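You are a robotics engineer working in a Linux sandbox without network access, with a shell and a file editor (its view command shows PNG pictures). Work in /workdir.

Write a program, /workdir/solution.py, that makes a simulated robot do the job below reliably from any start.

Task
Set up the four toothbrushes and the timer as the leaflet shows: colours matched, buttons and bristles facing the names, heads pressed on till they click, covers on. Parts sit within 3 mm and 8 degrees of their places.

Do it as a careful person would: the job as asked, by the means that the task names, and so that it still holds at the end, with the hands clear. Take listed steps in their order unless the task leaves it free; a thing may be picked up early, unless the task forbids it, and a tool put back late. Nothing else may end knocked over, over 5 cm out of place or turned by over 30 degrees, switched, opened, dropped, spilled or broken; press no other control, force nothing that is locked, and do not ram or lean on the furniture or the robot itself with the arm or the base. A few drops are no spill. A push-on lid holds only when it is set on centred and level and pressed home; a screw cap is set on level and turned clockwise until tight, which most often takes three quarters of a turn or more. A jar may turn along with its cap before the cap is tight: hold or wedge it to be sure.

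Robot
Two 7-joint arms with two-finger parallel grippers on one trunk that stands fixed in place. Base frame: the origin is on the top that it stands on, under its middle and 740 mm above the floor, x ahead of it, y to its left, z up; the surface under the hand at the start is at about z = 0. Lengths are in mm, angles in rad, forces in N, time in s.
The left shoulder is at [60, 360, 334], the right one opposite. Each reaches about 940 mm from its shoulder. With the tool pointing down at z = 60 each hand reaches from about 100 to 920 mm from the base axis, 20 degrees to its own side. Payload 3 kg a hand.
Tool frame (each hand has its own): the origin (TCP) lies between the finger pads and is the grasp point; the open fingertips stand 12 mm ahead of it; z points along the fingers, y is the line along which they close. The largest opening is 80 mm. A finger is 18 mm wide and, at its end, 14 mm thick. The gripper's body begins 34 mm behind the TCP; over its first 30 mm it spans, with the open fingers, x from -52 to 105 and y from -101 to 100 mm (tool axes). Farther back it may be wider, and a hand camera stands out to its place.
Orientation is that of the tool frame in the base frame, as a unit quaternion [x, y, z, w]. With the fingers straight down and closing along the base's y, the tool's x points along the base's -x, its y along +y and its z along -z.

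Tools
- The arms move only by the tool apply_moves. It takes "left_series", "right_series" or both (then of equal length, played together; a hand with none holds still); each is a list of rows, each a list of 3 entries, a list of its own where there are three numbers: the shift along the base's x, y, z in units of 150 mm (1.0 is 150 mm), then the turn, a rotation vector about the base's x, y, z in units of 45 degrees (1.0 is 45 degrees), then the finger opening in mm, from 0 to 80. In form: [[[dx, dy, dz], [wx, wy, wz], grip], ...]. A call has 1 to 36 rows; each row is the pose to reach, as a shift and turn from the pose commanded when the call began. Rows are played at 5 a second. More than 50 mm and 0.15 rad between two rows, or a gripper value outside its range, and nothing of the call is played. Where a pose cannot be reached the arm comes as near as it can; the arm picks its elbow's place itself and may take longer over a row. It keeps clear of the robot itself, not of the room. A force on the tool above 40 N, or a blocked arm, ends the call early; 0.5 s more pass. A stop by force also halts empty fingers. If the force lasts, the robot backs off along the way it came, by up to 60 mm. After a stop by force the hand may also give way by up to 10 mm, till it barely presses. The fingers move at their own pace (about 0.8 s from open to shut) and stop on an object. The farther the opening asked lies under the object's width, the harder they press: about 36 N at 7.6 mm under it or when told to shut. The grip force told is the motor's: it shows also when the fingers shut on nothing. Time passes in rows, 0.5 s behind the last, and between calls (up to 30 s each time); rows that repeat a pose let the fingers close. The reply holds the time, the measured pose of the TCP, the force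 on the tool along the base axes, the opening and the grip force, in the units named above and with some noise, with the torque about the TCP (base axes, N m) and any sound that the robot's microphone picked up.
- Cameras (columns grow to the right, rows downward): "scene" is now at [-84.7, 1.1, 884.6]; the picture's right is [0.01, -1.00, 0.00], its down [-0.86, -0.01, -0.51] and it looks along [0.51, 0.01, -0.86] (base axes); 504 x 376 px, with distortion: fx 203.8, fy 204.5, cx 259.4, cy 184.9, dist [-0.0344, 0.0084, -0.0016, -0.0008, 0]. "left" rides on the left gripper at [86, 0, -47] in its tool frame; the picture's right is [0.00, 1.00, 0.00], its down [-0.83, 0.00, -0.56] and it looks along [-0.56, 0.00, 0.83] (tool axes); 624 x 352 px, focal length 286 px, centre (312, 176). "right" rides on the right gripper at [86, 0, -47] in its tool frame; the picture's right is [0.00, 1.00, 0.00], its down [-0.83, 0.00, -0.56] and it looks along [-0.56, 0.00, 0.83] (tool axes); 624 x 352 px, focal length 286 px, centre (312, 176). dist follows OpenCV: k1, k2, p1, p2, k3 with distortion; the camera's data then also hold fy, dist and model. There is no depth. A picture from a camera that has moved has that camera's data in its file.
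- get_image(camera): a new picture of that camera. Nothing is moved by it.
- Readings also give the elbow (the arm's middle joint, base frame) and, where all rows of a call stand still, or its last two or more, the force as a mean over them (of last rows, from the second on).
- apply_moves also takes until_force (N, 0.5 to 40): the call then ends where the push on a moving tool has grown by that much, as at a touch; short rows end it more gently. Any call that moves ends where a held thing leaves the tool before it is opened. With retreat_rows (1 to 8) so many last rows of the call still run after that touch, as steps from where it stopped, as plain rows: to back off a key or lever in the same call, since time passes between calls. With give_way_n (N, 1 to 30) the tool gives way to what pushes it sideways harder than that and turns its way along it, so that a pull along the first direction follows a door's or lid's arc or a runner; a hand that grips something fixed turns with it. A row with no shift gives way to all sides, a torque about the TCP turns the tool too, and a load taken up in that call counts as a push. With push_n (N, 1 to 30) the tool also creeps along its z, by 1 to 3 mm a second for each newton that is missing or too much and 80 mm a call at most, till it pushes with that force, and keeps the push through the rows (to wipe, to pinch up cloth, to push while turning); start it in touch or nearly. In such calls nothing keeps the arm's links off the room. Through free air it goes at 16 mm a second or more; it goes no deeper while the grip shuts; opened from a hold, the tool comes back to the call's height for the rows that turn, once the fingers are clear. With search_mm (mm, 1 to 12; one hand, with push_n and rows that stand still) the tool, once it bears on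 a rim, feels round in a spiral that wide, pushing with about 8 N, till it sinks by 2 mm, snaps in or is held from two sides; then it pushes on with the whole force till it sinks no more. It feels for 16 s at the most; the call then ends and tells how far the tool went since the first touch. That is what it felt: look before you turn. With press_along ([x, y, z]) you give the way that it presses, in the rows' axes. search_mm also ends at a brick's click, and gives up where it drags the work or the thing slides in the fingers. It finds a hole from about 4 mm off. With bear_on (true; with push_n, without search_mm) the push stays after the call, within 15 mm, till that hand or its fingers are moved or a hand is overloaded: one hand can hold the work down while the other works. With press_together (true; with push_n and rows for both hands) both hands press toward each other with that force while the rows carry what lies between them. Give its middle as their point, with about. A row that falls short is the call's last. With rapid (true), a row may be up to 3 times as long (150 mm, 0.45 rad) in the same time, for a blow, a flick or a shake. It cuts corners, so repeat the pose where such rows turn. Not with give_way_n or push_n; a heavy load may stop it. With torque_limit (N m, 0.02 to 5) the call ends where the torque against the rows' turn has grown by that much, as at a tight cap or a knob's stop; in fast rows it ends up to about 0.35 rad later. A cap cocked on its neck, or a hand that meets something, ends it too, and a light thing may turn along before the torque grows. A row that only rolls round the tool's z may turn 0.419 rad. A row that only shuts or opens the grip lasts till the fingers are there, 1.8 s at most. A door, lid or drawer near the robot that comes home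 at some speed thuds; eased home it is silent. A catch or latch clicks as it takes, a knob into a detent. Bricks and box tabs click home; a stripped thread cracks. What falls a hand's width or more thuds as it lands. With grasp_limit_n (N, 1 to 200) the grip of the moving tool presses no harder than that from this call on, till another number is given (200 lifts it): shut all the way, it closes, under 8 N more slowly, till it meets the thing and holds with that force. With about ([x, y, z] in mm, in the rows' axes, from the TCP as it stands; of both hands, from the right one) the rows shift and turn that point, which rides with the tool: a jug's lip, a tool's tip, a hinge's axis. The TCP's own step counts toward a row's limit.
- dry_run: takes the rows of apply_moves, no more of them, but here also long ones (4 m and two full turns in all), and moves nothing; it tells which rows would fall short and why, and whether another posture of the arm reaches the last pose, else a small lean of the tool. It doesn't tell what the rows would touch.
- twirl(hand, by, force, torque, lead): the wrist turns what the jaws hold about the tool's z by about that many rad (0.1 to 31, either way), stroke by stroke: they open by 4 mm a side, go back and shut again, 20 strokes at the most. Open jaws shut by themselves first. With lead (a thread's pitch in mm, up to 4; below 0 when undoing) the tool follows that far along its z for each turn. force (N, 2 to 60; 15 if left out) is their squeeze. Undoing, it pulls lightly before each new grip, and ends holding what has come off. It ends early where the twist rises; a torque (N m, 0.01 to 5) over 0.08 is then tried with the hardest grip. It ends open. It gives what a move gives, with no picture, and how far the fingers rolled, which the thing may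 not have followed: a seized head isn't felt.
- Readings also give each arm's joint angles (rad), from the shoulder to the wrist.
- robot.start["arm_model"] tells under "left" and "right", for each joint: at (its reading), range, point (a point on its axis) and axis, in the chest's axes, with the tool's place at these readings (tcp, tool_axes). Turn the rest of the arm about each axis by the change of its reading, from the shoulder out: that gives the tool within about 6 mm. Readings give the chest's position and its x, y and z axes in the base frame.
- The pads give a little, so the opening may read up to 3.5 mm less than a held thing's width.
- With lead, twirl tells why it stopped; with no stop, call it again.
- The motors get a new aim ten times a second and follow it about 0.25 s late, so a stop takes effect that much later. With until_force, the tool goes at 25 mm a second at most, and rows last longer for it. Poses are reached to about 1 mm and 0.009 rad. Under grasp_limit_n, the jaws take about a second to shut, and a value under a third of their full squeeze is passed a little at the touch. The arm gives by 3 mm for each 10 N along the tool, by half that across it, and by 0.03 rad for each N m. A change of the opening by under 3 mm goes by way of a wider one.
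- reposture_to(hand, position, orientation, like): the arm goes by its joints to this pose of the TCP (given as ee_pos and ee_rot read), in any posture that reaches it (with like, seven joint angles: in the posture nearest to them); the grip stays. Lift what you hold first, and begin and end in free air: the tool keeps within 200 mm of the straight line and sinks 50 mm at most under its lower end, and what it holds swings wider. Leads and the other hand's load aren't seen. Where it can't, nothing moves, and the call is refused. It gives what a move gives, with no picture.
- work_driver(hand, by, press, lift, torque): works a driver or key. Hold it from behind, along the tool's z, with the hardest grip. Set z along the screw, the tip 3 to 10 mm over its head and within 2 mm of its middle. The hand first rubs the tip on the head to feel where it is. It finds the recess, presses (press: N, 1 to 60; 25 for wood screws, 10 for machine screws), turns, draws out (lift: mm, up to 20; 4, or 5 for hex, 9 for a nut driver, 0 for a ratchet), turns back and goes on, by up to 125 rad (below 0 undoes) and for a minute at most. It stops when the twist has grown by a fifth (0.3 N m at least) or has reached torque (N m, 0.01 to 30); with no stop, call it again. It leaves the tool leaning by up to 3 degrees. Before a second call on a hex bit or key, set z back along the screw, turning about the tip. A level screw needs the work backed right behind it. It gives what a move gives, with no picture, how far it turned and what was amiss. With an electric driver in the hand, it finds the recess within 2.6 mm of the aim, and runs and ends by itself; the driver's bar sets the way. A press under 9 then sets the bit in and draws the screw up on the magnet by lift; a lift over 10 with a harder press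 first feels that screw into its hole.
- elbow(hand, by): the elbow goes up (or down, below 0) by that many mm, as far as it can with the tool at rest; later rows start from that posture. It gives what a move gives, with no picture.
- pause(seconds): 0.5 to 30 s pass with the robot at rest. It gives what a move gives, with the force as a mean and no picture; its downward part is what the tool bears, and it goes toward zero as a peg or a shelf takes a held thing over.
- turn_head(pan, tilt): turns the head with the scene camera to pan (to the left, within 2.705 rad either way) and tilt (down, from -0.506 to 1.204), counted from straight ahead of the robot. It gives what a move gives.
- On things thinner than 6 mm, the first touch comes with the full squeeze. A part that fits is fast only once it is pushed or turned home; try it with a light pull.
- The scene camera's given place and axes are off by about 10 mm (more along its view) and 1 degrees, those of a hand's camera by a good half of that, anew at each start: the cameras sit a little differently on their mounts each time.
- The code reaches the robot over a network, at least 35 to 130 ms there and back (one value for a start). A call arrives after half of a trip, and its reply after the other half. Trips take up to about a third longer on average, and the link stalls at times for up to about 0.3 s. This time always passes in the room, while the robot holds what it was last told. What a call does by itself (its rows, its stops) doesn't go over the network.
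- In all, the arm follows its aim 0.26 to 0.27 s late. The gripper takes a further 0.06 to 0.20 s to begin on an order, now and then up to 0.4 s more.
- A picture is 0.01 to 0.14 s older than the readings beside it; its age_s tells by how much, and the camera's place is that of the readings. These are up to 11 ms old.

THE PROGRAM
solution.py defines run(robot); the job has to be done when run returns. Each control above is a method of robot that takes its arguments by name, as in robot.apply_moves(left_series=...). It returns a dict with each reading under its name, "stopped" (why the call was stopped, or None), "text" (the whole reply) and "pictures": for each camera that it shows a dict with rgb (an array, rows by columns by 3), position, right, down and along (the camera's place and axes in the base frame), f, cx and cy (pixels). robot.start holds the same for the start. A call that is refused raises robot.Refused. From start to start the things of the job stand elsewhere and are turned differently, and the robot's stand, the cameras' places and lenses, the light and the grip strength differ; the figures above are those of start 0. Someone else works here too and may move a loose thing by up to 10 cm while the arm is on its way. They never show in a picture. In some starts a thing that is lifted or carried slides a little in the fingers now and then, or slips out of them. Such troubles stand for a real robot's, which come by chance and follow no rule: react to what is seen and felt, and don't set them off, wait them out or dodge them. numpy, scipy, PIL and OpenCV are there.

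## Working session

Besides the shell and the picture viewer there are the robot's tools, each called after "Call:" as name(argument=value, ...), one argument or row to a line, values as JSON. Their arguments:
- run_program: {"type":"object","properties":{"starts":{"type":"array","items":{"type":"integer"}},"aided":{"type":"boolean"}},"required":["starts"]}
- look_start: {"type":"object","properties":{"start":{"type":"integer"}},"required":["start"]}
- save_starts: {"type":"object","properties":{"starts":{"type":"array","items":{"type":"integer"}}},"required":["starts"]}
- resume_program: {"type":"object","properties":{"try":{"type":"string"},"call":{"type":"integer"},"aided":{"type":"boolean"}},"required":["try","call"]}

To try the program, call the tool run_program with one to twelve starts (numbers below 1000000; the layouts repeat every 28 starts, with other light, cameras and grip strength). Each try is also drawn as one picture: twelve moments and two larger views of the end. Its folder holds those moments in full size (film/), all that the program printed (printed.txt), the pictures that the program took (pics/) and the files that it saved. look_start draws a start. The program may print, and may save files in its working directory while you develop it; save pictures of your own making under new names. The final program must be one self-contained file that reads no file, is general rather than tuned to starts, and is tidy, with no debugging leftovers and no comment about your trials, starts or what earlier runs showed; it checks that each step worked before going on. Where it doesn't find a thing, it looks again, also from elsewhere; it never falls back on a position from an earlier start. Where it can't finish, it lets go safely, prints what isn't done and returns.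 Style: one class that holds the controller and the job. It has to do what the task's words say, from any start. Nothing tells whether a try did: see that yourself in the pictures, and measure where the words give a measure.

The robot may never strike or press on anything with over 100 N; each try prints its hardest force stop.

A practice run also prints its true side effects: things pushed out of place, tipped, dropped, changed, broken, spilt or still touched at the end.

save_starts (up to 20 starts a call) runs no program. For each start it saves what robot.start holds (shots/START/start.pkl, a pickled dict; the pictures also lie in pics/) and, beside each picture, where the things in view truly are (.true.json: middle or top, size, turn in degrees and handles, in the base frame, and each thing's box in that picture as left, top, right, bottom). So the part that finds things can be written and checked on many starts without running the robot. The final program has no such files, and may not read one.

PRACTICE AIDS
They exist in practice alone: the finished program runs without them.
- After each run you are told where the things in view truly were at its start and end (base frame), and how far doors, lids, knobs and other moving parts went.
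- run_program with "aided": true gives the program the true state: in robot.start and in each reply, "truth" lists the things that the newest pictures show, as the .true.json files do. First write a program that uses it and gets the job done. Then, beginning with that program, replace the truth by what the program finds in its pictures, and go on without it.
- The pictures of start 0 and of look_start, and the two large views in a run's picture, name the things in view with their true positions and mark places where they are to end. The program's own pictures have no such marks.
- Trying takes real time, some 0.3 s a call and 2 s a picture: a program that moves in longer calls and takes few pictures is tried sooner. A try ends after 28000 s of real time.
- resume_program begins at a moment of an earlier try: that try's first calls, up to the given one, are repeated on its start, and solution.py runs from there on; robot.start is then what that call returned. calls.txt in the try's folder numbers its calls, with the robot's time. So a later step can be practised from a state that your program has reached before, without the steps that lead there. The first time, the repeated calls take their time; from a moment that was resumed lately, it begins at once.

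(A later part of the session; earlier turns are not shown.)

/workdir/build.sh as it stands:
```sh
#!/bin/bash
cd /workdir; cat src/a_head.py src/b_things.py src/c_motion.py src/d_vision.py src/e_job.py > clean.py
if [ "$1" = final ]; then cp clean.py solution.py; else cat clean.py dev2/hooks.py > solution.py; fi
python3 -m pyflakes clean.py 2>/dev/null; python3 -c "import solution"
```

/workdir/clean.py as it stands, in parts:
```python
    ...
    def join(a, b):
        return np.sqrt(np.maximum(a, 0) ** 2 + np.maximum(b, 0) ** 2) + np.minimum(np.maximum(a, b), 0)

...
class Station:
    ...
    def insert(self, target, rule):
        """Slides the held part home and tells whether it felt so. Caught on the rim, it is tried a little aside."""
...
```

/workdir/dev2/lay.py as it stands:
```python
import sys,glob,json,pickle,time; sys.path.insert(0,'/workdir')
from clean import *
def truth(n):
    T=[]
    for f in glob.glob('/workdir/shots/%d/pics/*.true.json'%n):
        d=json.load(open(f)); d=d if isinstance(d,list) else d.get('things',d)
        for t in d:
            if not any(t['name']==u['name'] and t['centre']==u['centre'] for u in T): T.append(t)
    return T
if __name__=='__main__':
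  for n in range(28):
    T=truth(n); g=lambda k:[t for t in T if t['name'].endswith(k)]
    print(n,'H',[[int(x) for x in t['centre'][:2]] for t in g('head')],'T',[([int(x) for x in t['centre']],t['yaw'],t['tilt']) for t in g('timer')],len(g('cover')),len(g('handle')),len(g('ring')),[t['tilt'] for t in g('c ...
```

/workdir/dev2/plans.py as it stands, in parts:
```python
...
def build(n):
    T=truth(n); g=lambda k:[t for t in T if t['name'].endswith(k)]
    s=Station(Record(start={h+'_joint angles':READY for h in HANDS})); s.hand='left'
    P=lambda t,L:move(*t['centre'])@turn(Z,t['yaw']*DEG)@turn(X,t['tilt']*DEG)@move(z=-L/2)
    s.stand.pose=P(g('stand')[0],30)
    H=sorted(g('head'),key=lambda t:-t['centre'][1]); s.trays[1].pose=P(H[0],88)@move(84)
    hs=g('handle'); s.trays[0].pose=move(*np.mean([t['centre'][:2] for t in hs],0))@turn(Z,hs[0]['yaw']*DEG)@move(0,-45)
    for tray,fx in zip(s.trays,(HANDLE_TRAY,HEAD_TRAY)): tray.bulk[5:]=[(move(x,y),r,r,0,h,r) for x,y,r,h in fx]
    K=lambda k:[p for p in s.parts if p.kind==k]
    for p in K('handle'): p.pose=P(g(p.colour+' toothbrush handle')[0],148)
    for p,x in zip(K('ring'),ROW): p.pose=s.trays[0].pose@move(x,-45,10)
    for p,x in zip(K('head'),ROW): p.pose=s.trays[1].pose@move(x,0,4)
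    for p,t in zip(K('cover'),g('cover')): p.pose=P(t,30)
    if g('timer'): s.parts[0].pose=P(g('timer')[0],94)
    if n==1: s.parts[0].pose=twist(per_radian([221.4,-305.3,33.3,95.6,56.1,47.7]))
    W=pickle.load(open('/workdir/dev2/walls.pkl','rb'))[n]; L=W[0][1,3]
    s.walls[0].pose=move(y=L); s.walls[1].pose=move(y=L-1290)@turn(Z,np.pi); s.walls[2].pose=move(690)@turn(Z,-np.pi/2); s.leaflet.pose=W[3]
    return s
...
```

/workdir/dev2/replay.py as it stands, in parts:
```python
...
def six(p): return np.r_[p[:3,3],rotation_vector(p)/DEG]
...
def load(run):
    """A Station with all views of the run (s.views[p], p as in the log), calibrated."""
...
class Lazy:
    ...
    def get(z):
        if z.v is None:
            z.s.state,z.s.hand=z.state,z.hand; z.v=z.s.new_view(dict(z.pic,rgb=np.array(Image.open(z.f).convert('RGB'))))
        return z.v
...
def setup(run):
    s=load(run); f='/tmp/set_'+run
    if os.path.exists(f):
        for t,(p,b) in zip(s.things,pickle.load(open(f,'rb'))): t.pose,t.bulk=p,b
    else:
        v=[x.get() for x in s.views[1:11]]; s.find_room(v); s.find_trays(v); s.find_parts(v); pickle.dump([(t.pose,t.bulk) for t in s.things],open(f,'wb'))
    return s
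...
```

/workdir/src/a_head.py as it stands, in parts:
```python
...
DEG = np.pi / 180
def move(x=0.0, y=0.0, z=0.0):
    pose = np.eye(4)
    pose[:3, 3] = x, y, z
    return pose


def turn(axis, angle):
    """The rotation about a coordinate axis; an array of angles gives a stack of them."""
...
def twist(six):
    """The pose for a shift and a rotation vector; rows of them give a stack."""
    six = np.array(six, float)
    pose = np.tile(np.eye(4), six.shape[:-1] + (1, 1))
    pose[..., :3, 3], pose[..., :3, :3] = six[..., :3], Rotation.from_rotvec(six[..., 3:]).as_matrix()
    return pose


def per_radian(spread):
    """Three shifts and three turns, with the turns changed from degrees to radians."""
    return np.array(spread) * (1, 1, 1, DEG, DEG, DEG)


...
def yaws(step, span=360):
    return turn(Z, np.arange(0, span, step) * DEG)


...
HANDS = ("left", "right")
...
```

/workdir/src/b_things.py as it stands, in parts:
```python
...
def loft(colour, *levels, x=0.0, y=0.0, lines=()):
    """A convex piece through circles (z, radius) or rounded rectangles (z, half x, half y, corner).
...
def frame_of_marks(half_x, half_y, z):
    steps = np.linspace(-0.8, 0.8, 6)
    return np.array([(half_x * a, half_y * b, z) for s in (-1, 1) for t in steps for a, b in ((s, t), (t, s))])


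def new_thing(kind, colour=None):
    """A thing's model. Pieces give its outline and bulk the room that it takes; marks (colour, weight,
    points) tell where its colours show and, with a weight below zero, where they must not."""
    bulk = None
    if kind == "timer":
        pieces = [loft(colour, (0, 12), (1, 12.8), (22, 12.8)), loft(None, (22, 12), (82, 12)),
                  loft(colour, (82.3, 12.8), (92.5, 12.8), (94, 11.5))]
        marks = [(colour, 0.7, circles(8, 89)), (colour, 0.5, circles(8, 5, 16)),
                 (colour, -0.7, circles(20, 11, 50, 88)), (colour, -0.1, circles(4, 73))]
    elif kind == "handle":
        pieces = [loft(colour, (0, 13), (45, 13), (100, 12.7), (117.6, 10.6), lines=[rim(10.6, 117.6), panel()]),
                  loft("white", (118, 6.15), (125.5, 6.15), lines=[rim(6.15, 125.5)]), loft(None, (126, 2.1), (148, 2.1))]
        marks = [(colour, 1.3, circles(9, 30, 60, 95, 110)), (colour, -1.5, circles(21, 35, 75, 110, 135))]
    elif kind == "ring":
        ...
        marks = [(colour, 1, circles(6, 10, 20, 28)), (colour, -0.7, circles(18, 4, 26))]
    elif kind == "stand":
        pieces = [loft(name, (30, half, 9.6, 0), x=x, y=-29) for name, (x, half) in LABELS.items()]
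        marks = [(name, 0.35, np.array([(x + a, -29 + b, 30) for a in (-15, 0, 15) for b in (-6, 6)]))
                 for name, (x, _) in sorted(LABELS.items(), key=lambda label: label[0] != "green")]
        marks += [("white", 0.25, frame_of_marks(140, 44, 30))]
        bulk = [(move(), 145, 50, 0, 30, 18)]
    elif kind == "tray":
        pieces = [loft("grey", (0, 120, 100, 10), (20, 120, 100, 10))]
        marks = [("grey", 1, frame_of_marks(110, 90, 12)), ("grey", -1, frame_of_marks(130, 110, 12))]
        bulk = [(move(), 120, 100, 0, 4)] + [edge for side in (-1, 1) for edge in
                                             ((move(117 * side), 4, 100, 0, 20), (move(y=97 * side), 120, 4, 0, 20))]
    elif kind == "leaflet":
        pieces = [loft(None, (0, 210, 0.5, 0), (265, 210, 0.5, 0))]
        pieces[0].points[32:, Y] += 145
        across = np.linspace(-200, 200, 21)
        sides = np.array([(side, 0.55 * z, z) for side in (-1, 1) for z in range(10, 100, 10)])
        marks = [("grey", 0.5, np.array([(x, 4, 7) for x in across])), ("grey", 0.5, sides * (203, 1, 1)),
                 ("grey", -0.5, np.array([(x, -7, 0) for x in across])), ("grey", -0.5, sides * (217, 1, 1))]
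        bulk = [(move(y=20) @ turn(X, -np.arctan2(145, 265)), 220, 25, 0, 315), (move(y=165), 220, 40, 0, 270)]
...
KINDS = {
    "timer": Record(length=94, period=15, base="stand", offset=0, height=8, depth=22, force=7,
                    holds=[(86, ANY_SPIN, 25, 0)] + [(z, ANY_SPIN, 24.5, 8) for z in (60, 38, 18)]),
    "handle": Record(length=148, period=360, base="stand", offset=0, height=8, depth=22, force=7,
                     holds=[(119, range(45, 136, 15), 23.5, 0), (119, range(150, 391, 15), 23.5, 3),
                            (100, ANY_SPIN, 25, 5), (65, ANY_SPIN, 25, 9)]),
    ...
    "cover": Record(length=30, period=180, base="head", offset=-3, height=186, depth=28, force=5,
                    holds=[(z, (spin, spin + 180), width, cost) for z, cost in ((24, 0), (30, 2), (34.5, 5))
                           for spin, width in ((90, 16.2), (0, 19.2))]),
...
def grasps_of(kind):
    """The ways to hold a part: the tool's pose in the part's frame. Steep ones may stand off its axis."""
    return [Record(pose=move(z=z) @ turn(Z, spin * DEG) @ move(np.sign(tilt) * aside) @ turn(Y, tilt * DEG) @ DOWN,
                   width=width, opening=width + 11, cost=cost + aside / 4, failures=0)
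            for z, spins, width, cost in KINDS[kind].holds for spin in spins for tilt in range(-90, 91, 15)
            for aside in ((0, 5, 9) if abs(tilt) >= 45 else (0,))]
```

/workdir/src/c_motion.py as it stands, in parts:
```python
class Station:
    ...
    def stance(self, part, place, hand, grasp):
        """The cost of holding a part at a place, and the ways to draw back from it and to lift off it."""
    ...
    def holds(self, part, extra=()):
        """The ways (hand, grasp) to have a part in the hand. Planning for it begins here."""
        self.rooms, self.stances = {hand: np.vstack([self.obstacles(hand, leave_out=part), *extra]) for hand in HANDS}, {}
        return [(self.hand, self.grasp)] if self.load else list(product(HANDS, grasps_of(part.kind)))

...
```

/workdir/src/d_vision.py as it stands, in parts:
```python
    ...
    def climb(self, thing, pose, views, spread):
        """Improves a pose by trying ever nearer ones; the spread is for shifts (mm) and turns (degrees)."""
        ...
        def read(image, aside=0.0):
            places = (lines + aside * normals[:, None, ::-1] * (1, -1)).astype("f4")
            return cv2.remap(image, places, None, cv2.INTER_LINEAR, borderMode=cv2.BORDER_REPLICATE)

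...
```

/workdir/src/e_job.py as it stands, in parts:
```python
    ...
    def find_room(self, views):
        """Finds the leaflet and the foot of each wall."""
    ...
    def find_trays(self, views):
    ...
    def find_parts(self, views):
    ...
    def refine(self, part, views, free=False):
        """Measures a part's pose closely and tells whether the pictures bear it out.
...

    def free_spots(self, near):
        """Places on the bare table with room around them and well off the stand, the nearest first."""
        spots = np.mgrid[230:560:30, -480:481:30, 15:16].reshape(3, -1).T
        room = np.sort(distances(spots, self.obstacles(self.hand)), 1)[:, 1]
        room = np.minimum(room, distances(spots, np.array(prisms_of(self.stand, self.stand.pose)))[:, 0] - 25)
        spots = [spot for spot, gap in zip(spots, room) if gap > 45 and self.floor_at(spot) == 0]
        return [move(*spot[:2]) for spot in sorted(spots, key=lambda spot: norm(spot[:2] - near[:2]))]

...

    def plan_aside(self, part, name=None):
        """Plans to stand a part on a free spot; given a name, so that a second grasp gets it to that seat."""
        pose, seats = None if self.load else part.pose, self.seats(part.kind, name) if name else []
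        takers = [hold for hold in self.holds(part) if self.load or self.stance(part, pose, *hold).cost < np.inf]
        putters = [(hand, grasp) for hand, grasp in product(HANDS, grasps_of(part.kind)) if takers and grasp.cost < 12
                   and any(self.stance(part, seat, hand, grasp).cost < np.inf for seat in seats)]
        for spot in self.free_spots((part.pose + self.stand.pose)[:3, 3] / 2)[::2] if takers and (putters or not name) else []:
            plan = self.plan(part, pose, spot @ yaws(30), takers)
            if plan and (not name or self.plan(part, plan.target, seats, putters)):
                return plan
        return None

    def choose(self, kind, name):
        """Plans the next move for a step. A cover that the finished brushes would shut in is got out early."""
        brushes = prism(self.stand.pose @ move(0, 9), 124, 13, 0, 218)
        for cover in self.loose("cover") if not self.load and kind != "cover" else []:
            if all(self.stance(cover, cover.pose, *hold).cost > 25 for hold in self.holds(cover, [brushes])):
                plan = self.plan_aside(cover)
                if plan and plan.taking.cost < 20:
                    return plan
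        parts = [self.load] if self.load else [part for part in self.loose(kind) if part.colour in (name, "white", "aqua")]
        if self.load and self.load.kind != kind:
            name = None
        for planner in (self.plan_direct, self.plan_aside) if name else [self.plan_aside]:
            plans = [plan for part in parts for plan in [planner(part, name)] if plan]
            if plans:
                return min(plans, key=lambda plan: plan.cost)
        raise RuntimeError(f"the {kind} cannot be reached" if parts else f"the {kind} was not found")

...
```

View /tmp/a.png

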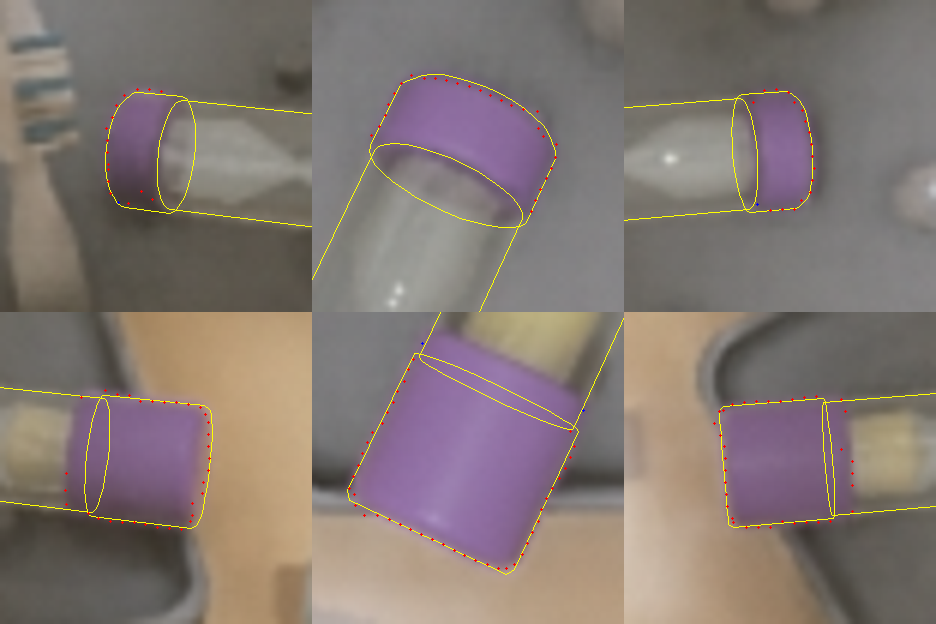

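```bash
cd /workdir; python3 - <<'E'
f='src/b_things.py'; t=open(f).read()
t=t.replace("(1, 12.8), (22, 12.8)), loft(None, (22, 12), (82, 12))","(1, 12.8), (26.5, 12.8)), loft(None, (26.5, 12), (82, 12))")
t=t.replace("(0, 120, 100, 10), (20, 120, 100, 10))]","(0, 120, 100, 10), (11, 120, 100, 10))]").replace("4, 100, 0, 20), (move(y=97 * side), 120, 4, 0, 20))","4, 100, 0, 14), (move(y=97 * side), 120, 4, 0, 14))")
t=t.replace("frame_of_marks(110, 90, 12)","frame_of_marks(110, 90, 8)").replace("frame_of_marks(130, 110, 12)","frame_of_marks(130, 110, 6)")
t=t.replace("((24, 0), (30, 2), (34.5, 5))","((24, 0), (31, 2.5))")
open(f,'w').write(t)
f='src/e_job.py'; t=open(f).read()
t=t.replace('''    def free_spots(self, near):
        """Places on the bare table with room around them and well off the stand, the nearest first."""''','''    def free_spots(self, near, radius):
        """Places on the bare table with room around them and well off the stand, the nearest first."""''').replace("if gap > 45 and","if gap > radius and")
a=t.index('    def plan_aside('); b=t.index('    def choose(self')
t=t[:a]+'''    def plan_aside(self, part, name=None):
        """Plans to stand a part on a free spot; given a name, so that a second grasp gets it to that seat.

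        A lying part that cannot be stood up from where it is, is laid on a free spot first."""
        pose, seats = None if self.load else part.pose, self.seats(part.kind, name) if name else []
        takers = [hold for hold in self.holds(part) if self.load or self.stance(part, pose, *hold).cost < np.inf]
        putters = [(hand, grasp) for hand, grasp in product(HANDS, grasps_of(part.kind)) if takers and grasp.cost < 12
                   and any(self.stance(part, seat, hand, grasp).cost < np.inf for seat in seats)]
        if not takers or name and not putters:
            return None
        near, half = (part.pose + self.stand.pose)[:3, 3] / 2, KINDS[part.kind].length / 2
        for spot in self.free_spots(near, 45)[::2]:
            plan = self.plan(part, pose, spot @ yaws(30), takers)
            if plan and (not name or self.plan(part, plan.target, seats, putters)):
                return plan
        lying = move(z=13) @ turn(X, np.pi / 2) @ turn(Z, np.arctan2(*part.pose[Z, :2])) @ move(z=-half)
        spots = self.free_spots(near, half + 20) if part.pose[Z, Z] < 0.9 else []
        return next(filter(None, (self.plan(part, pose, spot @ yaws(30) @ lying, takers) for spot in spots)), None)

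'''+t[b:]
open(f,'w').write(t)
f='dev2/plans.py'; t=open(f).read()
t=t.replace("twist(per_radian([221.4,-305.3,33.3,95.6,56.1,47.7]))","move(261.5,-324,21)@turn(Z,-25*DEG)@turn(Y,97*DEG)@move(z=-47)@turn(Z,.1)")
open(f,'w').write(t)
E
./build.sh; ./pl 1 12 14 18; rm /tmp/set_*; cd dev2;  cat > t4.py <<'E'
from replay import *
s=setup('017_start1'); V=[s.views[p].get() for p in [19,20,21]]; t=s.parts[0]; p0=t.pose; print([six(x.pose)[[0,1,5]] for x in s.trays])
for k in range(3):
    t.pose,sc=s.climb(t,p0,V,(3,3,3,4,4,4)); print(s.refine(t,V,True),(t.pose@move(z=47))[:3,3].round(1),round(np.degrees(np.arccos(t.pose[2,2]))))
E
python3 t4.py
```

```text
1 til18> til7> til6> til17 255s
14 col34 47s
18 col9> her20 51sTraceback (most recent call last):
  File "/workdir/clean.py", line 508, in leg
    self.swing(goal)
    ~~~~~~~~~~^^^^^^
  File "/workdir/clean.py", line 401, in swing
    self.call("reposture_to", hand=self.hand, position=pose[:3, 3].tolist(), like=joints.tolist(),
    ~~~~~~~~~^^^^^^^^^^^^^^^^^^^^^^^^^^^^^^^^^^^^^^^^^^^^^^^^^^^^^^^^^^^^^^^^^^^^^^^^^^^^^^^^^^^^^
              orientation=Rotation.from_matrix(pose[:3, :3]).as_quat().tolist())
              ^^^^^^^^^^^^^^^^^^^^^^^^^^^^^^^^^^^^^^^^^^^^^^^^^^^^^^^^^^^^^^^^^^
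  File "/workdir/clean.py", line 346, in call
    reply = getattr(self.robot, name)(**arguments)
            ~~~~~~~^^^^^^^^^^^^^^^^^^
AttributeError: 'types.SimpleNamespace' object has no attribute 'reposture_to'

During handling of the above exception, another exception occurred:

Traceback (most recent call last):
  File "/workdir/dev2/t4.py", line 2, in <module>
    s=setup('017_start1'); V=[s.views[p].get() for p in [19,20,21]]; t=s.parts[0]; p0=t.pose; print([six(x.pose)[[0,1,5]] for x in s.trays])
  File "/workdir/dev2/replay.py", line 59, in setup
    v=[x.get() for x in s.views[1:11]]; s.find_room(v); s.find_trays(v); s.find_parts(v); pickle.dump([(t.pose,t.bulk) for t in s.things],open(f,'wb'))
                                                                         ~~~~~~~~~~~~^^^
  File "/workdir/clean.py", line 912, in find_parts
    if part.pose is not None and part.pose[Z, Z] <= 0.99 and not self.inspect(part):
                                                                 ~~~~~~~~~~~~^^^^^^
  File "/workdir/clean.py", line 939, in inspect
    self.use(HANDS[int(middle[Y] < 0)])
    ~~~~~~~~^^^^^^^^^^^^^^^^^^^^^^^^^^^
  File "/workdir/clean.py", line 409, in use
    self.travel(READY)
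    ~~~~~~~~~~~^^^^^^^
  File "/workdir/clean.py", line 499, in travel
    self.leg(a, b)
    ~~~~~~~~^^^^^^
  File "/workdir/clean.py", line 505, in leg
    self.leg(start, (start + goal) / 2)
    ~~~~~~~~^^^^^^^^^^^^^^^^^^^^^^^^^^^
  File "/workdir/clean.py", line 509, in leg
    except self.robot.Refused:
           ^^^^^^^^^^^^^^^^^^
AttributeError: 'types.SimpleNamespace' object has no attribute 'Refused'
```

```bash
cd /workdir; python3 - <<'E'
f='src/e_job.py'; t=open(f).read()
a=t.index('        for spot in self.free_spots(near, 45)'); b=t.index('    def choose(self')
t=t[:a]+'''        options = [spot @ yaws(30) for spot in self.free_spots(near, 45)[::2]]
        if part.pose[Z, Z] < 0.9:
            lying = move(z=13) @ turn(X, np.pi / 2) @ turn(Z, np.arctan2(*part.pose[Z, :2])) @ move(z=-half)
            options += [[spot @ yaw @ lying] for spot in self.free_spots(near, half + 20)[::3] for yaw in yaws(45)]
        for targets in options:
            plan = self.plan(part, pose, targets, takers)
            if plan and (not name or self.plan(part, plan.target, seats, putters)):
                return plan
        return None

'''+t[b:]
open(f,'w').write(t)
f='dev2/replay.py'; t=open(f).read()
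t=t.replace("s.find_room(v); s.find_trays(v); s.find_parts(v)","s.find_room(v); s.find_trays(v); s.inspect=lambda p:True; s.find_parts(v)")
open(f,'w').write(t)
E
./build.sh; cd dev2; python3 t4.py & python3 plans.py 1; wait
```

```text
[array([312.1 , 234.95, -87.11]), array([ 321.06, -395.66,  -89.52])]
True [ 261.3 -323.8   21.1] 96
True [ 261.3 -323.8   21.1] 96
True [ 261.3 -323.8   21.1] 96
1 til19> til17 119s
```

Call:
run_program(
  starts=[0,1,3,12,14,18,19,22],
  aided=true,
)

```text
start 0: the program ran to its end; ended at 1063 s after 850 calls; force stops 0; side effects: none; picture: runs/020_start0/film.png
truly, at the start (base frame, mm): stone toothbrush stand middle [284.0, 88.0, 15.0], turned 13.0 degrees; blue toothbrush handle middle [407.0, 321.0, 78.0], turned -89.0 degrees; bristle cover middle [431.0, -126.0, 15.0], turned -151.0 degrees; pink toothbrush handle middle [405.0, 433.0, 78.0], turned -89.0 degrees; bristle cover middle [404.0, -329.0, 19.0], turned 18.0 degrees; green toothbrush handle middle [407.0, 266.0, 78.0], turned -89.0 degrees; bristle cover middle [449.0, -31.0, 15.0], turned 69.0 degrees; orange toothbrush handle middle [406.0, 377.0, 78.0], turned -89.0 degrees; bristle cover middle [286.0, -434.0, 15.0], turned 68.0 degrees; sand timer middle [435.0, -210.0, 51.0], turned -92.0 degrees; brush head middle [355.0, -201.0, 44.0], turned -90.0 degrees; brush head middle [355.0, -257.0, 44.0], turned -90.0 degrees; brush head middle [355.0, -313.0, 44.0], turned -90.0 degrees; brush head middle [355.0, -369.0, 44.0], turned -90.0 degrees; toothbrush leaflet middle [583.0, -7.0, 133.0], turned -89.0 degrees; handle tray middle [361.0, 349.0, 10.0], turned -89.0 degrees
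truly, at the end (base frame, mm): stone toothbrush stand middle [284.0, 88.0, 15.0], turned 13.0 degrees; blue toothbrush handle middle [173.0, 71.0, 82.0], turned 10.0 degrees; blue marker ring middle [173.0, 71.0, 130.0], turned -168.0 degrees; bristle cover middle [174.0, 68.0, 201.0], turned -166.0 degrees; pink toothbrush handle middle [227.0, 84.0, 82.0], turned 13.0 degrees; pink marker ring middle [228.0, 84.0, 130.0], turned -120.0 degrees; bristle cover middle [229.0, 81.0, 201.0], turned 13.0 degrees; green toothbrush handle middle [336.0, 111.0, 82.0], turned 8.0 degrees; green marker ring middle [337.0, 111.0, 130.0], turned -153.0 degrees; bristle cover middle [337.0, 108.0, 201.0], turned -167.0 degrees; orange toothbrush handle middle [391.0, 124.0, 82.0], turned 16.0 degrees; orange marker ring middle [391.0, 123.0, 130.0], turned -137.0 degrees; bristle cover middle [392.0, 121.0, 201.0], turned 13.0 degrees; sand timer middle [282.0, 97.0, 55.0], turned -49.0 degrees; brush head middle [173.0, 69.0, 174.0], turned 14.0 degrees; brush head middle [228.0, 82.0, 174.0], turned 13.0 degrees
truly, parts that move: baby oil bottle flip lid turns from 0 (shut) to 150 (open) degrees: -0 at the start, -0 to -0 on the way, -0 at the end
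real 2002

start 1: the program ran to its end; ended at 1812 s after 1277 calls; force stops 2, the hardest at 42 N; side effects: none; picture: runs/020_start1/film.png
truly, at the start (base frame, mm): stone toothbrush stand middle [232.0, -63.0, 15.0], turned -53.0 degrees; blue toothbrush handle middle [359.0, 209.0, 78.0], turned -87.0 degrees; blue marker ring middle [266.0, 260.0, 14.0], turned -87.0 degrees; bristle cover middle [279.0, -473.0, 19.0], turned 179.0 degrees; pink toothbrush handle middle [353.0, 321.0, 78.0], turned -87.0 degrees; pink marker ring middle [272.0, 149.0, 14.0], turned -87.0 degrees; bristle cover middle [393.0, -330.0, 19.0], turned -59.0 degrees; green toothbrush handle middle [362.0, 153.0, 78.0], turned -87.0 degrees; green marker ring middle [263.0, 316.0, 14.0], turned -87.0 degrees; orange toothbrush handle middle [356.0, 265.0, 78.0], turned -87.0 degrees; orange marker ring middle [269.0, 205.0, 14.0], turned -87.0 degrees; bristle cover middle [190.0, -281.0, 15.0], turned 67.0 degrees; sand timer middle [261.0, -324.0, 21.0], turned -116.0 degrees; brush head middle [321.0, -311.0, 44.0], turned -90.0 degrees; brush head middle [321.0, -367.0, 44.0], turned -90.0 degrees; brush head middle [322.0, -423.0, 44.0], turned -90.0 degrees
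truly, at the end (base frame, mm): stone toothbrush stand middle [232.0, -63.0, 15.0], turned -53.0 degrees; blue toothbrush handle middle [172.0, 32.0, 82.0], turned -50.0 degrees; blue marker ring middle [172.0, 33.0, 130.0], turned -99.0 degrees; bristle cover middle [204.0, -13.0, 201.0], turned 127.0 degrees; pink toothbrush handle middle [206.0, -12.0, 82.0], turned -53.0 degrees; pink marker ring middle [206.0, -12.0, 130.0], turned -83.0 degrees; bristle cover middle [170.0, 31.0, 201.0], turned -53.0 degrees; green toothbrush handle middle [274.0, -102.0, 82.0], turned -53.0 degrees; green marker ring middle [274.0, -102.0, 130.0], turned 23.0 degrees; bristle cover middle [271.0, -104.0, 201.0], turned -53.0 degrees; orange toothbrush handle middle [306.0, -146.0, 82.0], turned -52.0 degrees; orange marker ring middle [307.0, -147.0, 130.0], turned 38.0 degrees; bristle cover middle [190.0, -281.0, 15.0], turned 67.0 degrees; sand timer middle [239.0, -56.0, 55.0], turned 130.0 degrees; brush head middle [272.0, -103.0, 174.0], turned -53.0 degrees; brush head middle [305.0, -148.0, 174.0], turned -53.0 degrees
Trouble: the stand is not where it was seen
Trouble: the hand did not get to its place
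Trouble: the hand did not get to its place
Trouble: the hand did not get to its place
Trouble: the hand did not get to its place
Trouble: the hand did not get to its place
Trouble: the hand did not get to its place
Trouble: the hand did not get to its place
Not done: the cover at the orange place
real 2662

start 3: the program ran to its end; ended at 1446 s after 1081 calls; force stops 0; side effects: none; picture: runs/020_start3/film.png
truly, at the start (base frame, mm): stone toothbrush stand middle [227.0, -48.0, 15.0], turned 48.0 degrees; blue toothbrush handle middle [402.0, 221.0, 78.0], turned -91.0 degrees; bristle cover middle [201.0, -371.0, 15.0], turned -127.0 degrees; pink toothbrush handle middle [404.0, 333.0, 78.0], turned -91.0 degrees; bristle cover middle [423.0, -93.0, 15.0], turned -63.0 degrees; green toothbrush handle middle [401.0, 165.0, 78.0], turned -91.0 degrees; bristle cover middle [401.0, -467.0, 19.0], turned -50.0 degrees; orange toothbrush handle middle [403.0, 277.0, 78.0], turned -91.0 degrees; bristle cover middle [498.0, -356.0, 15.0], turned -31.0 degrees; brush head middle [355.0, -301.0, 44.0], turned -90.0 degrees; brush head middle [355.0, -357.0, 44.0], turned -90.0 degrees; brush head middle [355.0, -413.0, 44.0], turned -90.0 degrees; brush head middle [355.0, -469.0, 44.0], turned -90.0 degrees; toothbrush leaflet middle [603.0, -10.0, 133.0], turned -85.0 degrees; brush head tray middle [355.0, -385.0, 10.0], turned -90.0 degrees; cotton bud box middle [685.0, -515.0, 20.0], turned -96.0 degrees
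truly, at the end (base frame, mm): stone toothbrush stand middle [227.0, -48.0, 15.0], turned 48.0 degrees; blue toothbrush handle middle [143.0, -124.0, 82.0], turned 43.0 degrees; blue marker ring middle [144.0, -124.0, 130.0], turned -43.0 degrees; bristle cover middle [297.0, 40.0, 201.0], turned -132.0 degrees; pink toothbrush handle middle [182.0, -83.0, 82.0], turned 48.0 degrees; pink marker ring middle [182.0, -83.0, 130.0], turned -28.0 degrees; bristle cover middle [146.0, -127.0, 201.0], turned 47.0 degrees; green toothbrush handle middle [257.0, 0.0, 82.0], turned 47.0 degrees; green marker ring middle [257.0, 0.0, 130.0], turned -103.0 degrees; bristle cover middle [260.0, -2.0, 201.0], turned 48.0 degrees; orange toothbrush handle middle [295.0, 42.0, 82.0], turned 49.0 degrees; orange marker ring middle [295.0, 42.0, 130.0], turned -118.0 degrees; bristle cover middle [185.0, -84.0, 201.0], turned 47.0 degrees; sand timer middle [219.0, -41.0, 55.0], turned -68.0 degrees; brush head middle [145.0, -126.0, 174.0], turned 48.0 degrees; brush head middle [296.0, 40.0, 174.0], turned 48.0 degrees
truly, parts that move: baby oil bottle flip lid turns from 0 (shut) to 150 (open) degrees: -0 at the start, -0 to -0 on the way, -0 at the end
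Trouble: the cover is not where it was seen
Trouble: the hand did not get to its place
Trouble: the arm was stopped on its way
Trouble: the arm was stopped on its way
real 2376

start 12: the program ran to its end; ended at 1053 s after 817 calls; force stops 0; side effects: none; picture: runs/020_start12/film.png
truly, at the start (base frame, mm): stone toothbrush stand middle [262.0, 44.0, 15.0], turned 1.0 degrees; blue toothbrush handle middle [399.0, 318.0, 78.0], turned -87.0 degrees; bristle cover middle [492.0, -455.0, 15.0], turned 16.0 degrees; pink toothbrush handle middle [392.0, 430.0, 78.0], turned -87.0 degrees; bristle cover middle [188.0, -85.0, 15.0], turned -108.0 degrees; green toothbrush handle middle [402.0, 262.0, 78.0], turned -87.0 degrees; bristle cover middle [375.0, -449.0, 15.0], turned 113.0 degrees; orange toothbrush handle middle [396.0, 374.0, 78.0], turned -87.0 degrees; bristle cover middle [318.0, -150.0, 15.0], turned 52.0 degrees; sand timer middle [508.0, -305.0, 47.0], turned 89.0 degrees; brush head middle [355.0, -201.0, 44.0], turned -90.0 degrees; brush head middle [355.0, -257.0, 44.0], turned -90.0 degrees; brush head middle [355.0, -313.0, 44.0], turned -90.0 degrees; brush head middle [355.0, -369.0, 44.0], turned -90.0 degrees; toothbrush leaflet middle [590.0, 27.0, 133.0], turned -92.0 degrees; handle tray middle [352.0, 343.0, 10.0], turned -87.0 degrees
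truly, at the end (base frame, mm): stone toothbrush stand middle [262.0, 44.0, 15.0], turned 1.0 degrees; blue toothbrush handle middle [150.0, 52.0, 82.0], turned -3.0 degrees; blue marker ring middle [150.0, 52.0, 130.0], turned -92.0 degrees; bristle cover middle [150.0, 49.0, 201.0], turned 179.0 degrees; pink toothbrush handle middle [206.0, 53.0, 82.0], turned 0.0 degrees; pink marker ring middle [206.0, 54.0, 130.0], turned -119.0 degrees; bristle cover middle [206.0, 50.0, 201.0], turned -179.0 degrees; green toothbrush handle middle [318.0, 54.0, 82.0], turned -1.0 degrees; green marker ring middle [318.0, 55.0, 130.0], turned 165.0 degrees; bristle cover middle [318.0, 51.0, 201.0], turned -179.0 degrees; orange toothbrush handle middle [374.0, 55.0, 82.0], turned -1.0 degrees; orange marker ring middle [374.0, 55.0, 130.0], turned -104.0 degrees; bristle cover middle [374.0, 52.0, 201.0], turned 1.0 degrees; sand timer middle [262.0, 54.0, 55.0], turned 135.0 degrees; brush head middle [150.0, 50.0, 174.0], turned 1.0 degrees; brush head middle [206.0, 51.0, 174.0], turned 0.0 degrees
truly, parts that move: baby oil bottle flip lid turns from 0 (shut) to 150 (open) degrees: -0 at the start, -0 to -0 on the way, -0 at the end
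real 2006

start 14: the program ran to its end; ended at 1681 s after 1167 calls; force stops 0; side effects: none; picture: runs/020_start14/film.png
truly, at the start (base frame, mm): stone toothbrush stand middle [271.0, 32.0, 15.0], turned -167.0 degrees; blue toothbrush handle middle [409.0, 270.0, 78.0], turned -84.0 degrees; blue marker ring middle [314.0, 317.0, 14.0], turned -85.0 degrees; bristle cover middle [202.0, -455.0, 15.0], turned -155.0 degrees; pink toothbrush handle middle [398.0, 381.0, 78.0], turned -84.0 degrees; pink marker ring middle [325.0, 205.0, 14.0], turned -85.0 degrees; bristle cover middle [494.0, -332.0, 15.0], turned -78.0 degrees; green toothbrush handle middle [414.0, 214.0, 78.0], turned -84.0 degrees; green marker ring middle [309.0, 373.0, 14.0], turned -85.0 degrees; bristle cover middle [197.0, -374.0, 15.0], turned -18.0 degrees; orange toothbrush handle middle [404.0, 325.0, 78.0], turned -84.0 degrees; orange marker ring middle [319.0, 261.0, 14.0], turned -85.0 degrees; bristle cover middle [330.0, -185.0, 15.0], turned 111.0 degrees; sand timer middle [318.0, -253.0, 51.0], turned -90.0 degrees; brush head middle [355.0, -251.0, 44.0], turned -90.0 degrees; brush head middle [355.0, -307.0, 44.0], turned -90.0 degrees
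truly, at the end (base frame, mm): stone toothbrush stand middle [271.0, 32.0, 15.0], turned -167.0 degrees; blue toothbrush handle middle [382.0, 49.0, 82.0], turned -172.0 degrees; blue marker ring middle [383.0, 49.0, 130.0], turned 180.0 degrees; bristle cover middle [202.0, -455.0, 15.0], turned -155.0 degrees; pink toothbrush handle middle [328.0, 36.0, 82.0], turned -166.0 degrees; pink marker ring middle [328.0, 36.0, 130.0], turned -91.0 degrees; bristle cover middle [382.0, 52.0, 201.0], turned 14.0 degrees; green toothbrush handle middle [219.0, 10.0, 82.0], turned -167.0 degrees; green marker ring middle [219.0, 9.0, 130.0], turned -167.0 degrees; bristle cover middle [219.0, 13.0, 201.0], turned 13.0 degrees; orange toothbrush handle middle [164.0, -3.0, 82.0], turned -166.0 degrees; orange marker ring middle [164.0, -4.0, 130.0], turned -167.0 degrees; bristle cover middle [327.0, 39.0, 201.0], turned -167.0 degrees; sand timer middle [273.0, 22.0, 55.0], turned -76.0 degrees; brush head middle [382.0, 51.0, 174.0], turned -166.0 degrees; brush head middle [164.0, -1.0, 174.0], turned -167.0 degrees
Trouble: the stand is not where it was seen
Trouble: the hand did not get to its place
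Trouble: the hand did not get to its place
Trouble: the hand did not get to its place
Trouble: the hand did not get to its place
Trouble: the hand did not get to its place
Trouble: the hand did not get to its place
Trouble: the hand did not get to its place
Not done: the cover at the orange place
real 2519

start 18: the program ran to its end; ended at 1230 s after 962 calls; force stops 0; side effects: none; picture: runs/020_start18/film.png
truly, at the start (base frame, mm): stone toothbrush stand middle [280.0, -173.0, 15.0], turned -179.0 degrees; blue toothbrush handle middle [391.0, 220.0, 78.0], turned -85.0 degrees; pink toothbrush handle middle [382.0, 332.0, 78.0], turned -85.0 degrees; bristle cover middle [209.0, -46.0, 15.0], turned -125.0 degrees; green toothbrush handle middle [395.0, 164.0, 78.0], turned -85.0 degrees; bristle cover middle [441.0, -478.0, 19.0], turned 6.0 degrees; orange toothbrush handle middle [386.0, 276.0, 78.0], turned -85.0 degrees; bristle cover middle [205.0, -259.0, 15.0], turned 43.0 degrees; sand timer middle [215.0, -316.0, 47.0], turned 130.0 degrees; brush head middle [355.0, -301.0, 44.0], turned -90.0 degrees; brush head middle [355.0, -357.0, 44.0], turned -90.0 degrees; brush head middle [355.0, -413.0, 44.0], turned -90.0 degrees; brush head middle [355.0, -469.0, 44.0], turned -90.0 degrees; toothbrush leaflet middle [627.0, -8.0, 133.0], turned -90.0 degrees; brush head tray middle [355.0, -385.0, 10.0], turned -90.0 degrees; face cream jar lid middle [685.0, 415.0, 42.0], turned -100.0 degrees
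truly, at the end (base frame, mm): stone toothbrush stand middle [280.0, -173.0, 15.0], turned -179.0 degrees; blue toothbrush handle middle [392.0, -181.0, 82.0], turned 177.0 degrees; blue marker ring middle [392.0, -181.0, 130.0], turned -134.0 degrees; bristle cover middle [168.0, -182.0, 201.0], turned 1.0 degrees; pink toothbrush handle middle [336.0, -182.0, 82.0], turned -178.0 degrees; pink marker ring middle [336.0, -181.0, 130.0], turned 31.0 degrees; bristle cover middle [391.0, -178.0, 201.0], turned -179.0 degrees; green toothbrush handle middle [224.0, -184.0, 82.0], turned 179.0 degrees; green marker ring middle [224.0, -184.0, 130.0], turned 49.0 degrees; bristle cover middle [224.0, -180.0, 201.0], turned -179.0 degrees; orange toothbrush handle middle [169.0, -185.0, 82.0], turned -177.0 degrees; orange marker ring middle [169.0, -185.0, 130.0], turned 31.0 degrees; bristle cover middle [337.0, -179.0, 201.0], turned 1.0 degrees; sand timer middle [279.0, -183.0, 55.0], turned -154.0 degrees; brush head middle [224.0, -182.0, 174.0], turned -179.0 degrees; brush head middle [168.0, -183.0, 174.0], turned -179.0 degrees
truly, parts that move: baby oil bottle flip lid turns from 0 (shut) to 150 (open) degrees: -0 at the start, -0 to -0 on the way, -0 at the end
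real 2190

start 19: the program ran to its end; ended at 1173 s after 911 calls; force stops 0; side effects: none; picture: runs/020_start19/film.png
truly, at the start (base frame, mm): stone toothbrush stand middle [189.0, -60.0, 15.0], turned -118.0 degrees; blue toothbrush handle middle [409.0, 211.0, 78.0], turned -89.0 degrees; bristle cover middle [320.0, -542.0, 15.0], turned 3.0 degrees; pink toothbrush handle middle [407.0, 323.0, 78.0], turned -89.0 degrees; bristle cover middle [456.0, -167.0, 15.0], turned -18.0 degrees; green toothbrush handle middle [410.0, 155.0, 78.0], turned -89.0 degrees; bristle cover middle [427.0, -438.0, 19.0], turned -70.0 degrees; orange toothbrush handle middle [408.0, 267.0, 78.0], turned -89.0 degrees; bristle cover middle [401.0, -57.0, 15.0], turned -90.0 degrees; sand timer middle [306.0, -285.0, 51.0], turned 160.0 degrees; brush head middle [355.0, -301.0, 44.0], turned -90.0 degrees; brush head middle [355.0, -357.0, 44.0], turned -90.0 degrees; brush head middle [355.0, -413.0, 44.0], turned -90.0 degrees; brush head middle [355.0, -469.0, 44.0], turned -90.0 degrees; toothbrush leaflet middle [596.0, -58.0, 133.0], turned -91.0 degrees; baby oil bottle flip lid middle [675.0, 495.0, 147.0], turned to -0.0 degrees (shut 0.0, open 150.0)
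truly, at the end (base frame, mm): stone toothbrush stand middle [189.0, -60.0, 15.0], turned -118.0 degrees; blue toothbrush handle middle [250.0, 34.0, 82.0], turned -122.0 degrees; blue marker ring middle [250.0, 34.0, 130.0], turned -131.0 degrees; bristle cover middle [169.0, -112.0, 201.0], turned 62.0 degrees; pink toothbrush handle middle [225.0, -16.0, 82.0], turned -119.0 degrees; pink marker ring middle [225.0, -16.0, 130.0], turned -119.0 degrees; bristle cover middle [222.0, -14.0, 201.0], turned 62.0 degrees; green toothbrush handle middle [172.0, -114.0, 82.0], turned -121.0 degrees; green marker ring middle [171.0, -114.0, 130.0], turned -40.0 degrees; bristle cover middle [248.0, 36.0, 201.0], turned 62.0 degrees; orange toothbrush handle middle [145.0, -163.0, 82.0], turned -119.0 degrees; orange marker ring middle [145.0, -163.0, 130.0], turned 15.0 degrees; bristle cover middle [142.0, -162.0, 201.0], turned -119.0 degrees; sand timer middle [198.0, -65.0, 55.0], turned 162.0 degrees; brush head middle [223.0, -15.0, 174.0], turned -118.0 degrees; brush head middle [170.0, -113.0, 174.0], turned -118.0 degrees
truly, parts that move: baby oil bottle flip lid turns from 0 (shut) to 150 (open) degrees: -0 at the start, -0 to -0 on the way, -0 at the end
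real 2077

start 22: the program ran to its end; ended at 1119 s after 883 calls; force stops 0; side effects: none; picture: runs/020_start22/film.png
truly, at the start (base frame, mm): stone toothbrush stand middle [206.0, 121.0, 15.0], turned -170.0 degrees; blue toothbrush handle middle [350.0, 307.0, 78.0], turned -90.0 degrees; bristle cover middle [364.0, -189.0, 19.0], turned 131.0 degrees; pink toothbrush handle middle [350.0, 419.0, 78.0], turned -90.0 degrees; bristle cover middle [272.0, -147.0, 15.0], turned 48.0 degrees; green toothbrush handle middle [350.0, 251.0, 78.0], turned -90.0 degrees; bristle cover middle [442.0, -304.0, 15.0], turned 39.0 degrees; orange toothbrush handle middle [350.0, 363.0, 78.0], turned -90.0 degrees; bristle cover middle [389.0, -321.0, 19.0], turned -99.0 degrees; sand timer middle [259.0, -465.0, 47.0], turned 131.0 degrees; brush head middle [305.0, -201.0, 44.0], turned -90.0 degrees; brush head middle [305.0, -257.0, 44.0], turned -90.0 degrees; brush head middle [305.0, -313.0, 44.0], turned -90.0 degrees; brush head middle [305.0, -369.0, 44.0], turned -90.0 degrees; baby oil bottle flip lid middle [625.0, 595.0, 147.0], turned to -0.0 degrees (shut 0.0, open 150.0); face cream jar lid middle [635.0, 515.0, 42.0], turned -100.0 degrees
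truly, at the end (base frame, mm): stone toothbrush stand middle [206.0, 121.0, 15.0], turned -170.0 degrees; blue toothbrush handle middle [318.0, 131.0, 82.0], turned -171.0 degrees; blue marker ring middle [318.0, 130.0, 130.0], turned -139.0 degrees; bristle cover middle [263.0, 124.0, 201.0], turned -170.0 degrees; pink toothbrush handle middle [263.0, 121.0, 82.0], turned -169.0 degrees; pink marker ring middle [263.0, 121.0, 130.0], turned -139.0 degrees; bristle cover middle [97.0, 94.0, 201.0], turned 10.0 degrees; green toothbrush handle middle [153.0, 101.0, 82.0], turned -172.0 degrees; green marker ring middle [153.0, 100.0, 130.0], turned 160.0 degrees; bristle cover middle [318.0, 134.0, 201.0], turned 10.0 degrees; orange toothbrush handle middle [98.0, 91.0, 82.0], turned -172.0 degrees; orange marker ring middle [98.0, 92.0, 130.0], turned -124.0 degrees; bristle cover middle [153.0, 104.0, 201.0], turned 10.0 degrees; sand timer middle [208.0, 111.0, 55.0], turned 141.0 degrees; brush head middle [318.0, 133.0, 174.0], turned -170.0 degrees; brush head middle [263.0, 123.0, 174.0], turned -170.0 degrees
truly, parts that move: baby oil bottle flip lid turns from 0 (shut) to 150 (open) degrees: -0 at the start, -0 to -0 on the way, -0 at the end
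real 2067
```

```bash
cd /workdir; for r in 020_start1 020_start14 020_start3; do echo == $r; grep -vE 'refine|hold|aim|insert|find|row [0-9]+ ' runs/$r/log.txt | grep -B3 -E '^!!' | grep -v '^--' | sed 's/np.float64//; s/ heard None//' | cut -c1-210 | head -${N:-19}; done; grep -c refused runs/020*/log.txt | cut -d: -f2 | tr '\n' ' '
```

```text
== 020_start1
  plan ('left', None, (18.8), '[0.0 9.0 38.0 -69.3 -69.3 -69.3]') timer 45.5s
STEP timer purple #132 t=258
  plan ('left', 'purple', (19.0), '[-2.3 8.7 86.0 -39.0 -50.9 -67.6]') timer 4.8s
!! advance the stand is not where it was seen
  plan ('right', 'green', (11.5), '[0.0 0.0 24.0 0.0 45.0 0.0]') cover 2.3s
STEP cover orange #893 t=1172
  plan ('right', 'orange', (13.1), '[0.0 0.0 24.0 11.8 -11.8 89.4]') cover 1.0s
!! advance the hand did not get to its place
STEP cover orange #951 t=1262
  plan ('right', 'orange', (13.8), '[0.0 0.0 24.0 11.8 11.8 -89.4]') cover 1.3s
!! advance the hand did not get to its place
STEP cover orange #1013 t=1365
  plan ('right', 'orange', (15.7), '[0.0 0.0 24.0 0.0 -0.0 180.0]') cover 1.6s
  refused ('reposture_to',) it found no way there; nothing moved [-0.32, -0.31, 0.65, 2.99, -2.7, -0.45, -1.27]
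!! advance the hand did not get to its place
STEP cover orange #1070 t=1465
  plan ('right', 'orange', (21.6), '[0.0 0.0 24.0 11.8 -11.8 89.4]') cover 1.4s
!! advance the hand did not get to its place
STEP cover orange #1126 t=1559
== 020_start14
STEP ring blue #276 t=395
STEP handle blue #288 t=412
  plan ('left', 'blue', (5.3), '[0.0 0.0 119.0 15.7 -9.1 119.2]') handle 4.4s
!! advance the stand is not where it was seen
  plan ('right', 'pink', (4.0), '[0.0 0.0 24.0 -23.5 0.0 178.5]') cover 3.8s
STEP cover green #740 t=996
  plan ('right', 'green', (12.5), '[0.0 0.0 24.0 23.5 -0.0 178.5]') cover 1.8s
!! advance the hand did not get to its place
STEP cover green #796 t=1083
  plan ('right', 'green', (13.1), '[0.0 0.0 24.0 0.0 15.0 0.0]') cover 2.9s
!! advance the hand did not get to its place
  plan ('right', 'green', (17.1), '[9.0 0.0 31.0 0.0 45.0 0.0]') cover 2.7s
STEP cover orange #899 t=1246
  plan ('right', 'orange', (20.5), '[0.0 0.0 24.0 23.5 -0.0 178.5]') cover 1.4s
!! advance the hand did not get to its place
STEP cover orange #956 t=1335
  plan ('right', 'orange', (21.2), '[0.0 0.0 24.0 0.0 15.0 0.0]') cover 1.2s
!! advance the hand did not get to its place
STEP cover orange #1015 t=1436
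== 020_start3
  plan ('right', 'orange', (3.1), '[0.0 0.0 70.0 -11.8 11.8 89.4]') head 1.3s
STEP cover blue #685 t=872
  plan ('left', 'blue', (4.0), '[0.0 0.0 24.0 0.0 -0.0 0.0]') cover 4.0s
!! advance the cover is not where it was seen
  plan ('right', 'green', (2.1), '[0.0 0.0 24.0 0.0 -0.0 0.0]') cover 2.1s
STEP cover orange #868 t=1119
  plan ('left', 'orange', (15.9), '[0.0 0.0 24.0 0.0 45.0 0.0]') cover 1.6s
!! advance the hand did not get to its place
STEP cover orange #928 t=1211
  plan ('right', 'orange', (14.9), '[0.0 0.0 24.0 23.5 -0.0 178.5]') cover 1.2s
  refused ('reposture_to',) it found no way there; nothing moved [-0.11, 0.17, 0.55, 2.87, 2.61, -0.42, 0.05]
!! advance the arm was stopped on its way
STEP cover orange #973 t=1287
  plan ('right', 'orange', (15.4), '[0.0 0.0 24.0 0.0 15.0 0.0]') cover 1.4s
  refused ('reposture_to',) it found no way there; nothing moved [-0.06, 0.17, 0.5, 2.86, 2.62, -0.41, -3.11]
!! advance the arm was stopped on its way
0 3 0 0 0 1 0 2 
```

```bash
cd /workdir; cat > dev2/calls.py <<'E'
import sys,pickle,glob,numpy as np; sys.path.insert(0,'/workdir')
from clean import *
np.set_printoptions(suppress=True,precision=2,linewidth=200)
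st,rec=pickle.load(open('/workdir/runs/'+sys.argv[1]+'/rec.pkl','rb'))
for n in range(int(sys.argv[2]),int(sys.argv[3])+1):
    name,k,r=rec[n-1]
    if name in('pause','get_image'): continue
    h=k.get('hand') or [x for x in HANDS if x+'_series' in k][0]
    rows=k.get(h+'_series')
    extra=[l for l in r['text'].split('\n') if not l.startswith(('t:','left_','right_','chest','head ','truth'))]
    print(n,name[:5],h[0],rows and (np.array(rows[-1][0])*150).round(1),r[h+'_ee_pos'],np.array(r[h+'_joint angles']),'F%.0f'%norm(r[h+'_wrist_force']),' '.join(extra)[:int(sys.argv[4]) if len(sys.argv)>4 else 130])
E
python3 dev2/calls.py 020_start1 898 912; grep -E 'stopped' runs/020_start1/log.txt | grep -v 'as was asked' | cut -c1-220 | head -5
```

```text
898 repos r None [355.8, -432.1, 245.4] [ 0.15 -0.6  -0.47  2.81 -0.14  1.07  0.25] F1 
899 repos r None [433.7, -452.7, 218.3] [ 0.2  -0.41 -0.45  2.83 -0.73  0.59  0.08] F1 
900 repos r None [453.8, -355.3, 182.0] [ 0.24 -0.21 -0.43  2.85 -1.32  0.11 -0.09] F2 
901 repos r None [337.4, -244.3, 137.8] [ 0.25 -0.02 -0.38  2.88 -1.89 -0.38 -0.29] F1 
902 repos r None [205.8, -287.4, 86.5] [ 0.6   0.2  -0.53  2.83 -2.61 -0.43 -0.05] F1 
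903 apply r [0. 0. 0.] [205.7, -287.4, 86.4] [ 0.6   0.2  -0.53  2.83 -2.61 -0.44 -0.05] F1 right joints allow a turn about the tool's z of: [0.0, -1.571]
906 apply r [ -5.2   2.3 -18.9] [202.8, -286.2, 78.0] [ 0.57  0.22 -0.51  2.84 -2.56 -0.41 -0.11] F1 right hand out of reach, approached as far as the arm can: row 1 (row 1: the arm would meet the robot's body; short by 11.0 mm and
907 apply r [ -2.2   1.1 -10.5] [202.8, -286.3, 78.1] [ 0.57  0.22 -0.51  2.84 -2.56 -0.41 -0.12] F1 right hand out of reach, approached as far as the arm can: row 1 (row 1: the arm would meet the robot's body; short by 11.0 mm and
908 apply r [ -2.2   1.2 -10.6] [202.9, -286.3, 78.1] [ 0.57  0.22 -0.51  2.84 -2.56 -0.41 -0.12] F1 right hand out of reach, approached as far as the arm can: row 1 (row 1: the arm would meet the robot's body; short by 11.0 mm and
909 apply r [ -2.3   1.2 -10.6] [202.9, -286.3, 78.1] [ 0.57  0.22 -0.51  2.84 -2.56 -0.41 -0.12] F0 right hand out of reach, approached as far as the arm can: row 1 (row 1: the arm would meet the robot's body; short by 10.0 mm and
910 apply r [0. 0. 0.] [202.8, -286.3, 78.1] [ 0.57  0.22 -0.51  2.84 -2.56 -0.41 -0.12] F1 right joints allow a turn about the tool's z of: [0.0, -1.571]
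911 apply r [ 0.  0. 65.] [202.7, -286.1, 130.8] [ 0.73  0.01 -0.57  2.82 -2.86 -0.55  0.31] F1 right hand out of reach, approached as far as the arm can: row 5 (row 5: joint 5, 6 at its end (1 is at the shoulder); short by 13
912 repos r None [235.2, -261.4, 161.1] [ 0.71 -0.19 -0.55  2.83 -2.85 -0.52  0.35] F0 
  #1266 apply_moves stopped stopped in row 1 (right hand): the force on the tool passed its limit at 42 N (the reading heard None z [209.7, -289.2, 113.3] F [1.2, 0.7, -1.0] open 30.6
  #1268 apply_moves stopped stopped in row 1 (right hand): the force on the tool passed its limit at 40 N (the reading heard None z [216.5, -293.2, 114.9] F [0.1, 0.6, -0.5] open 41.9
```

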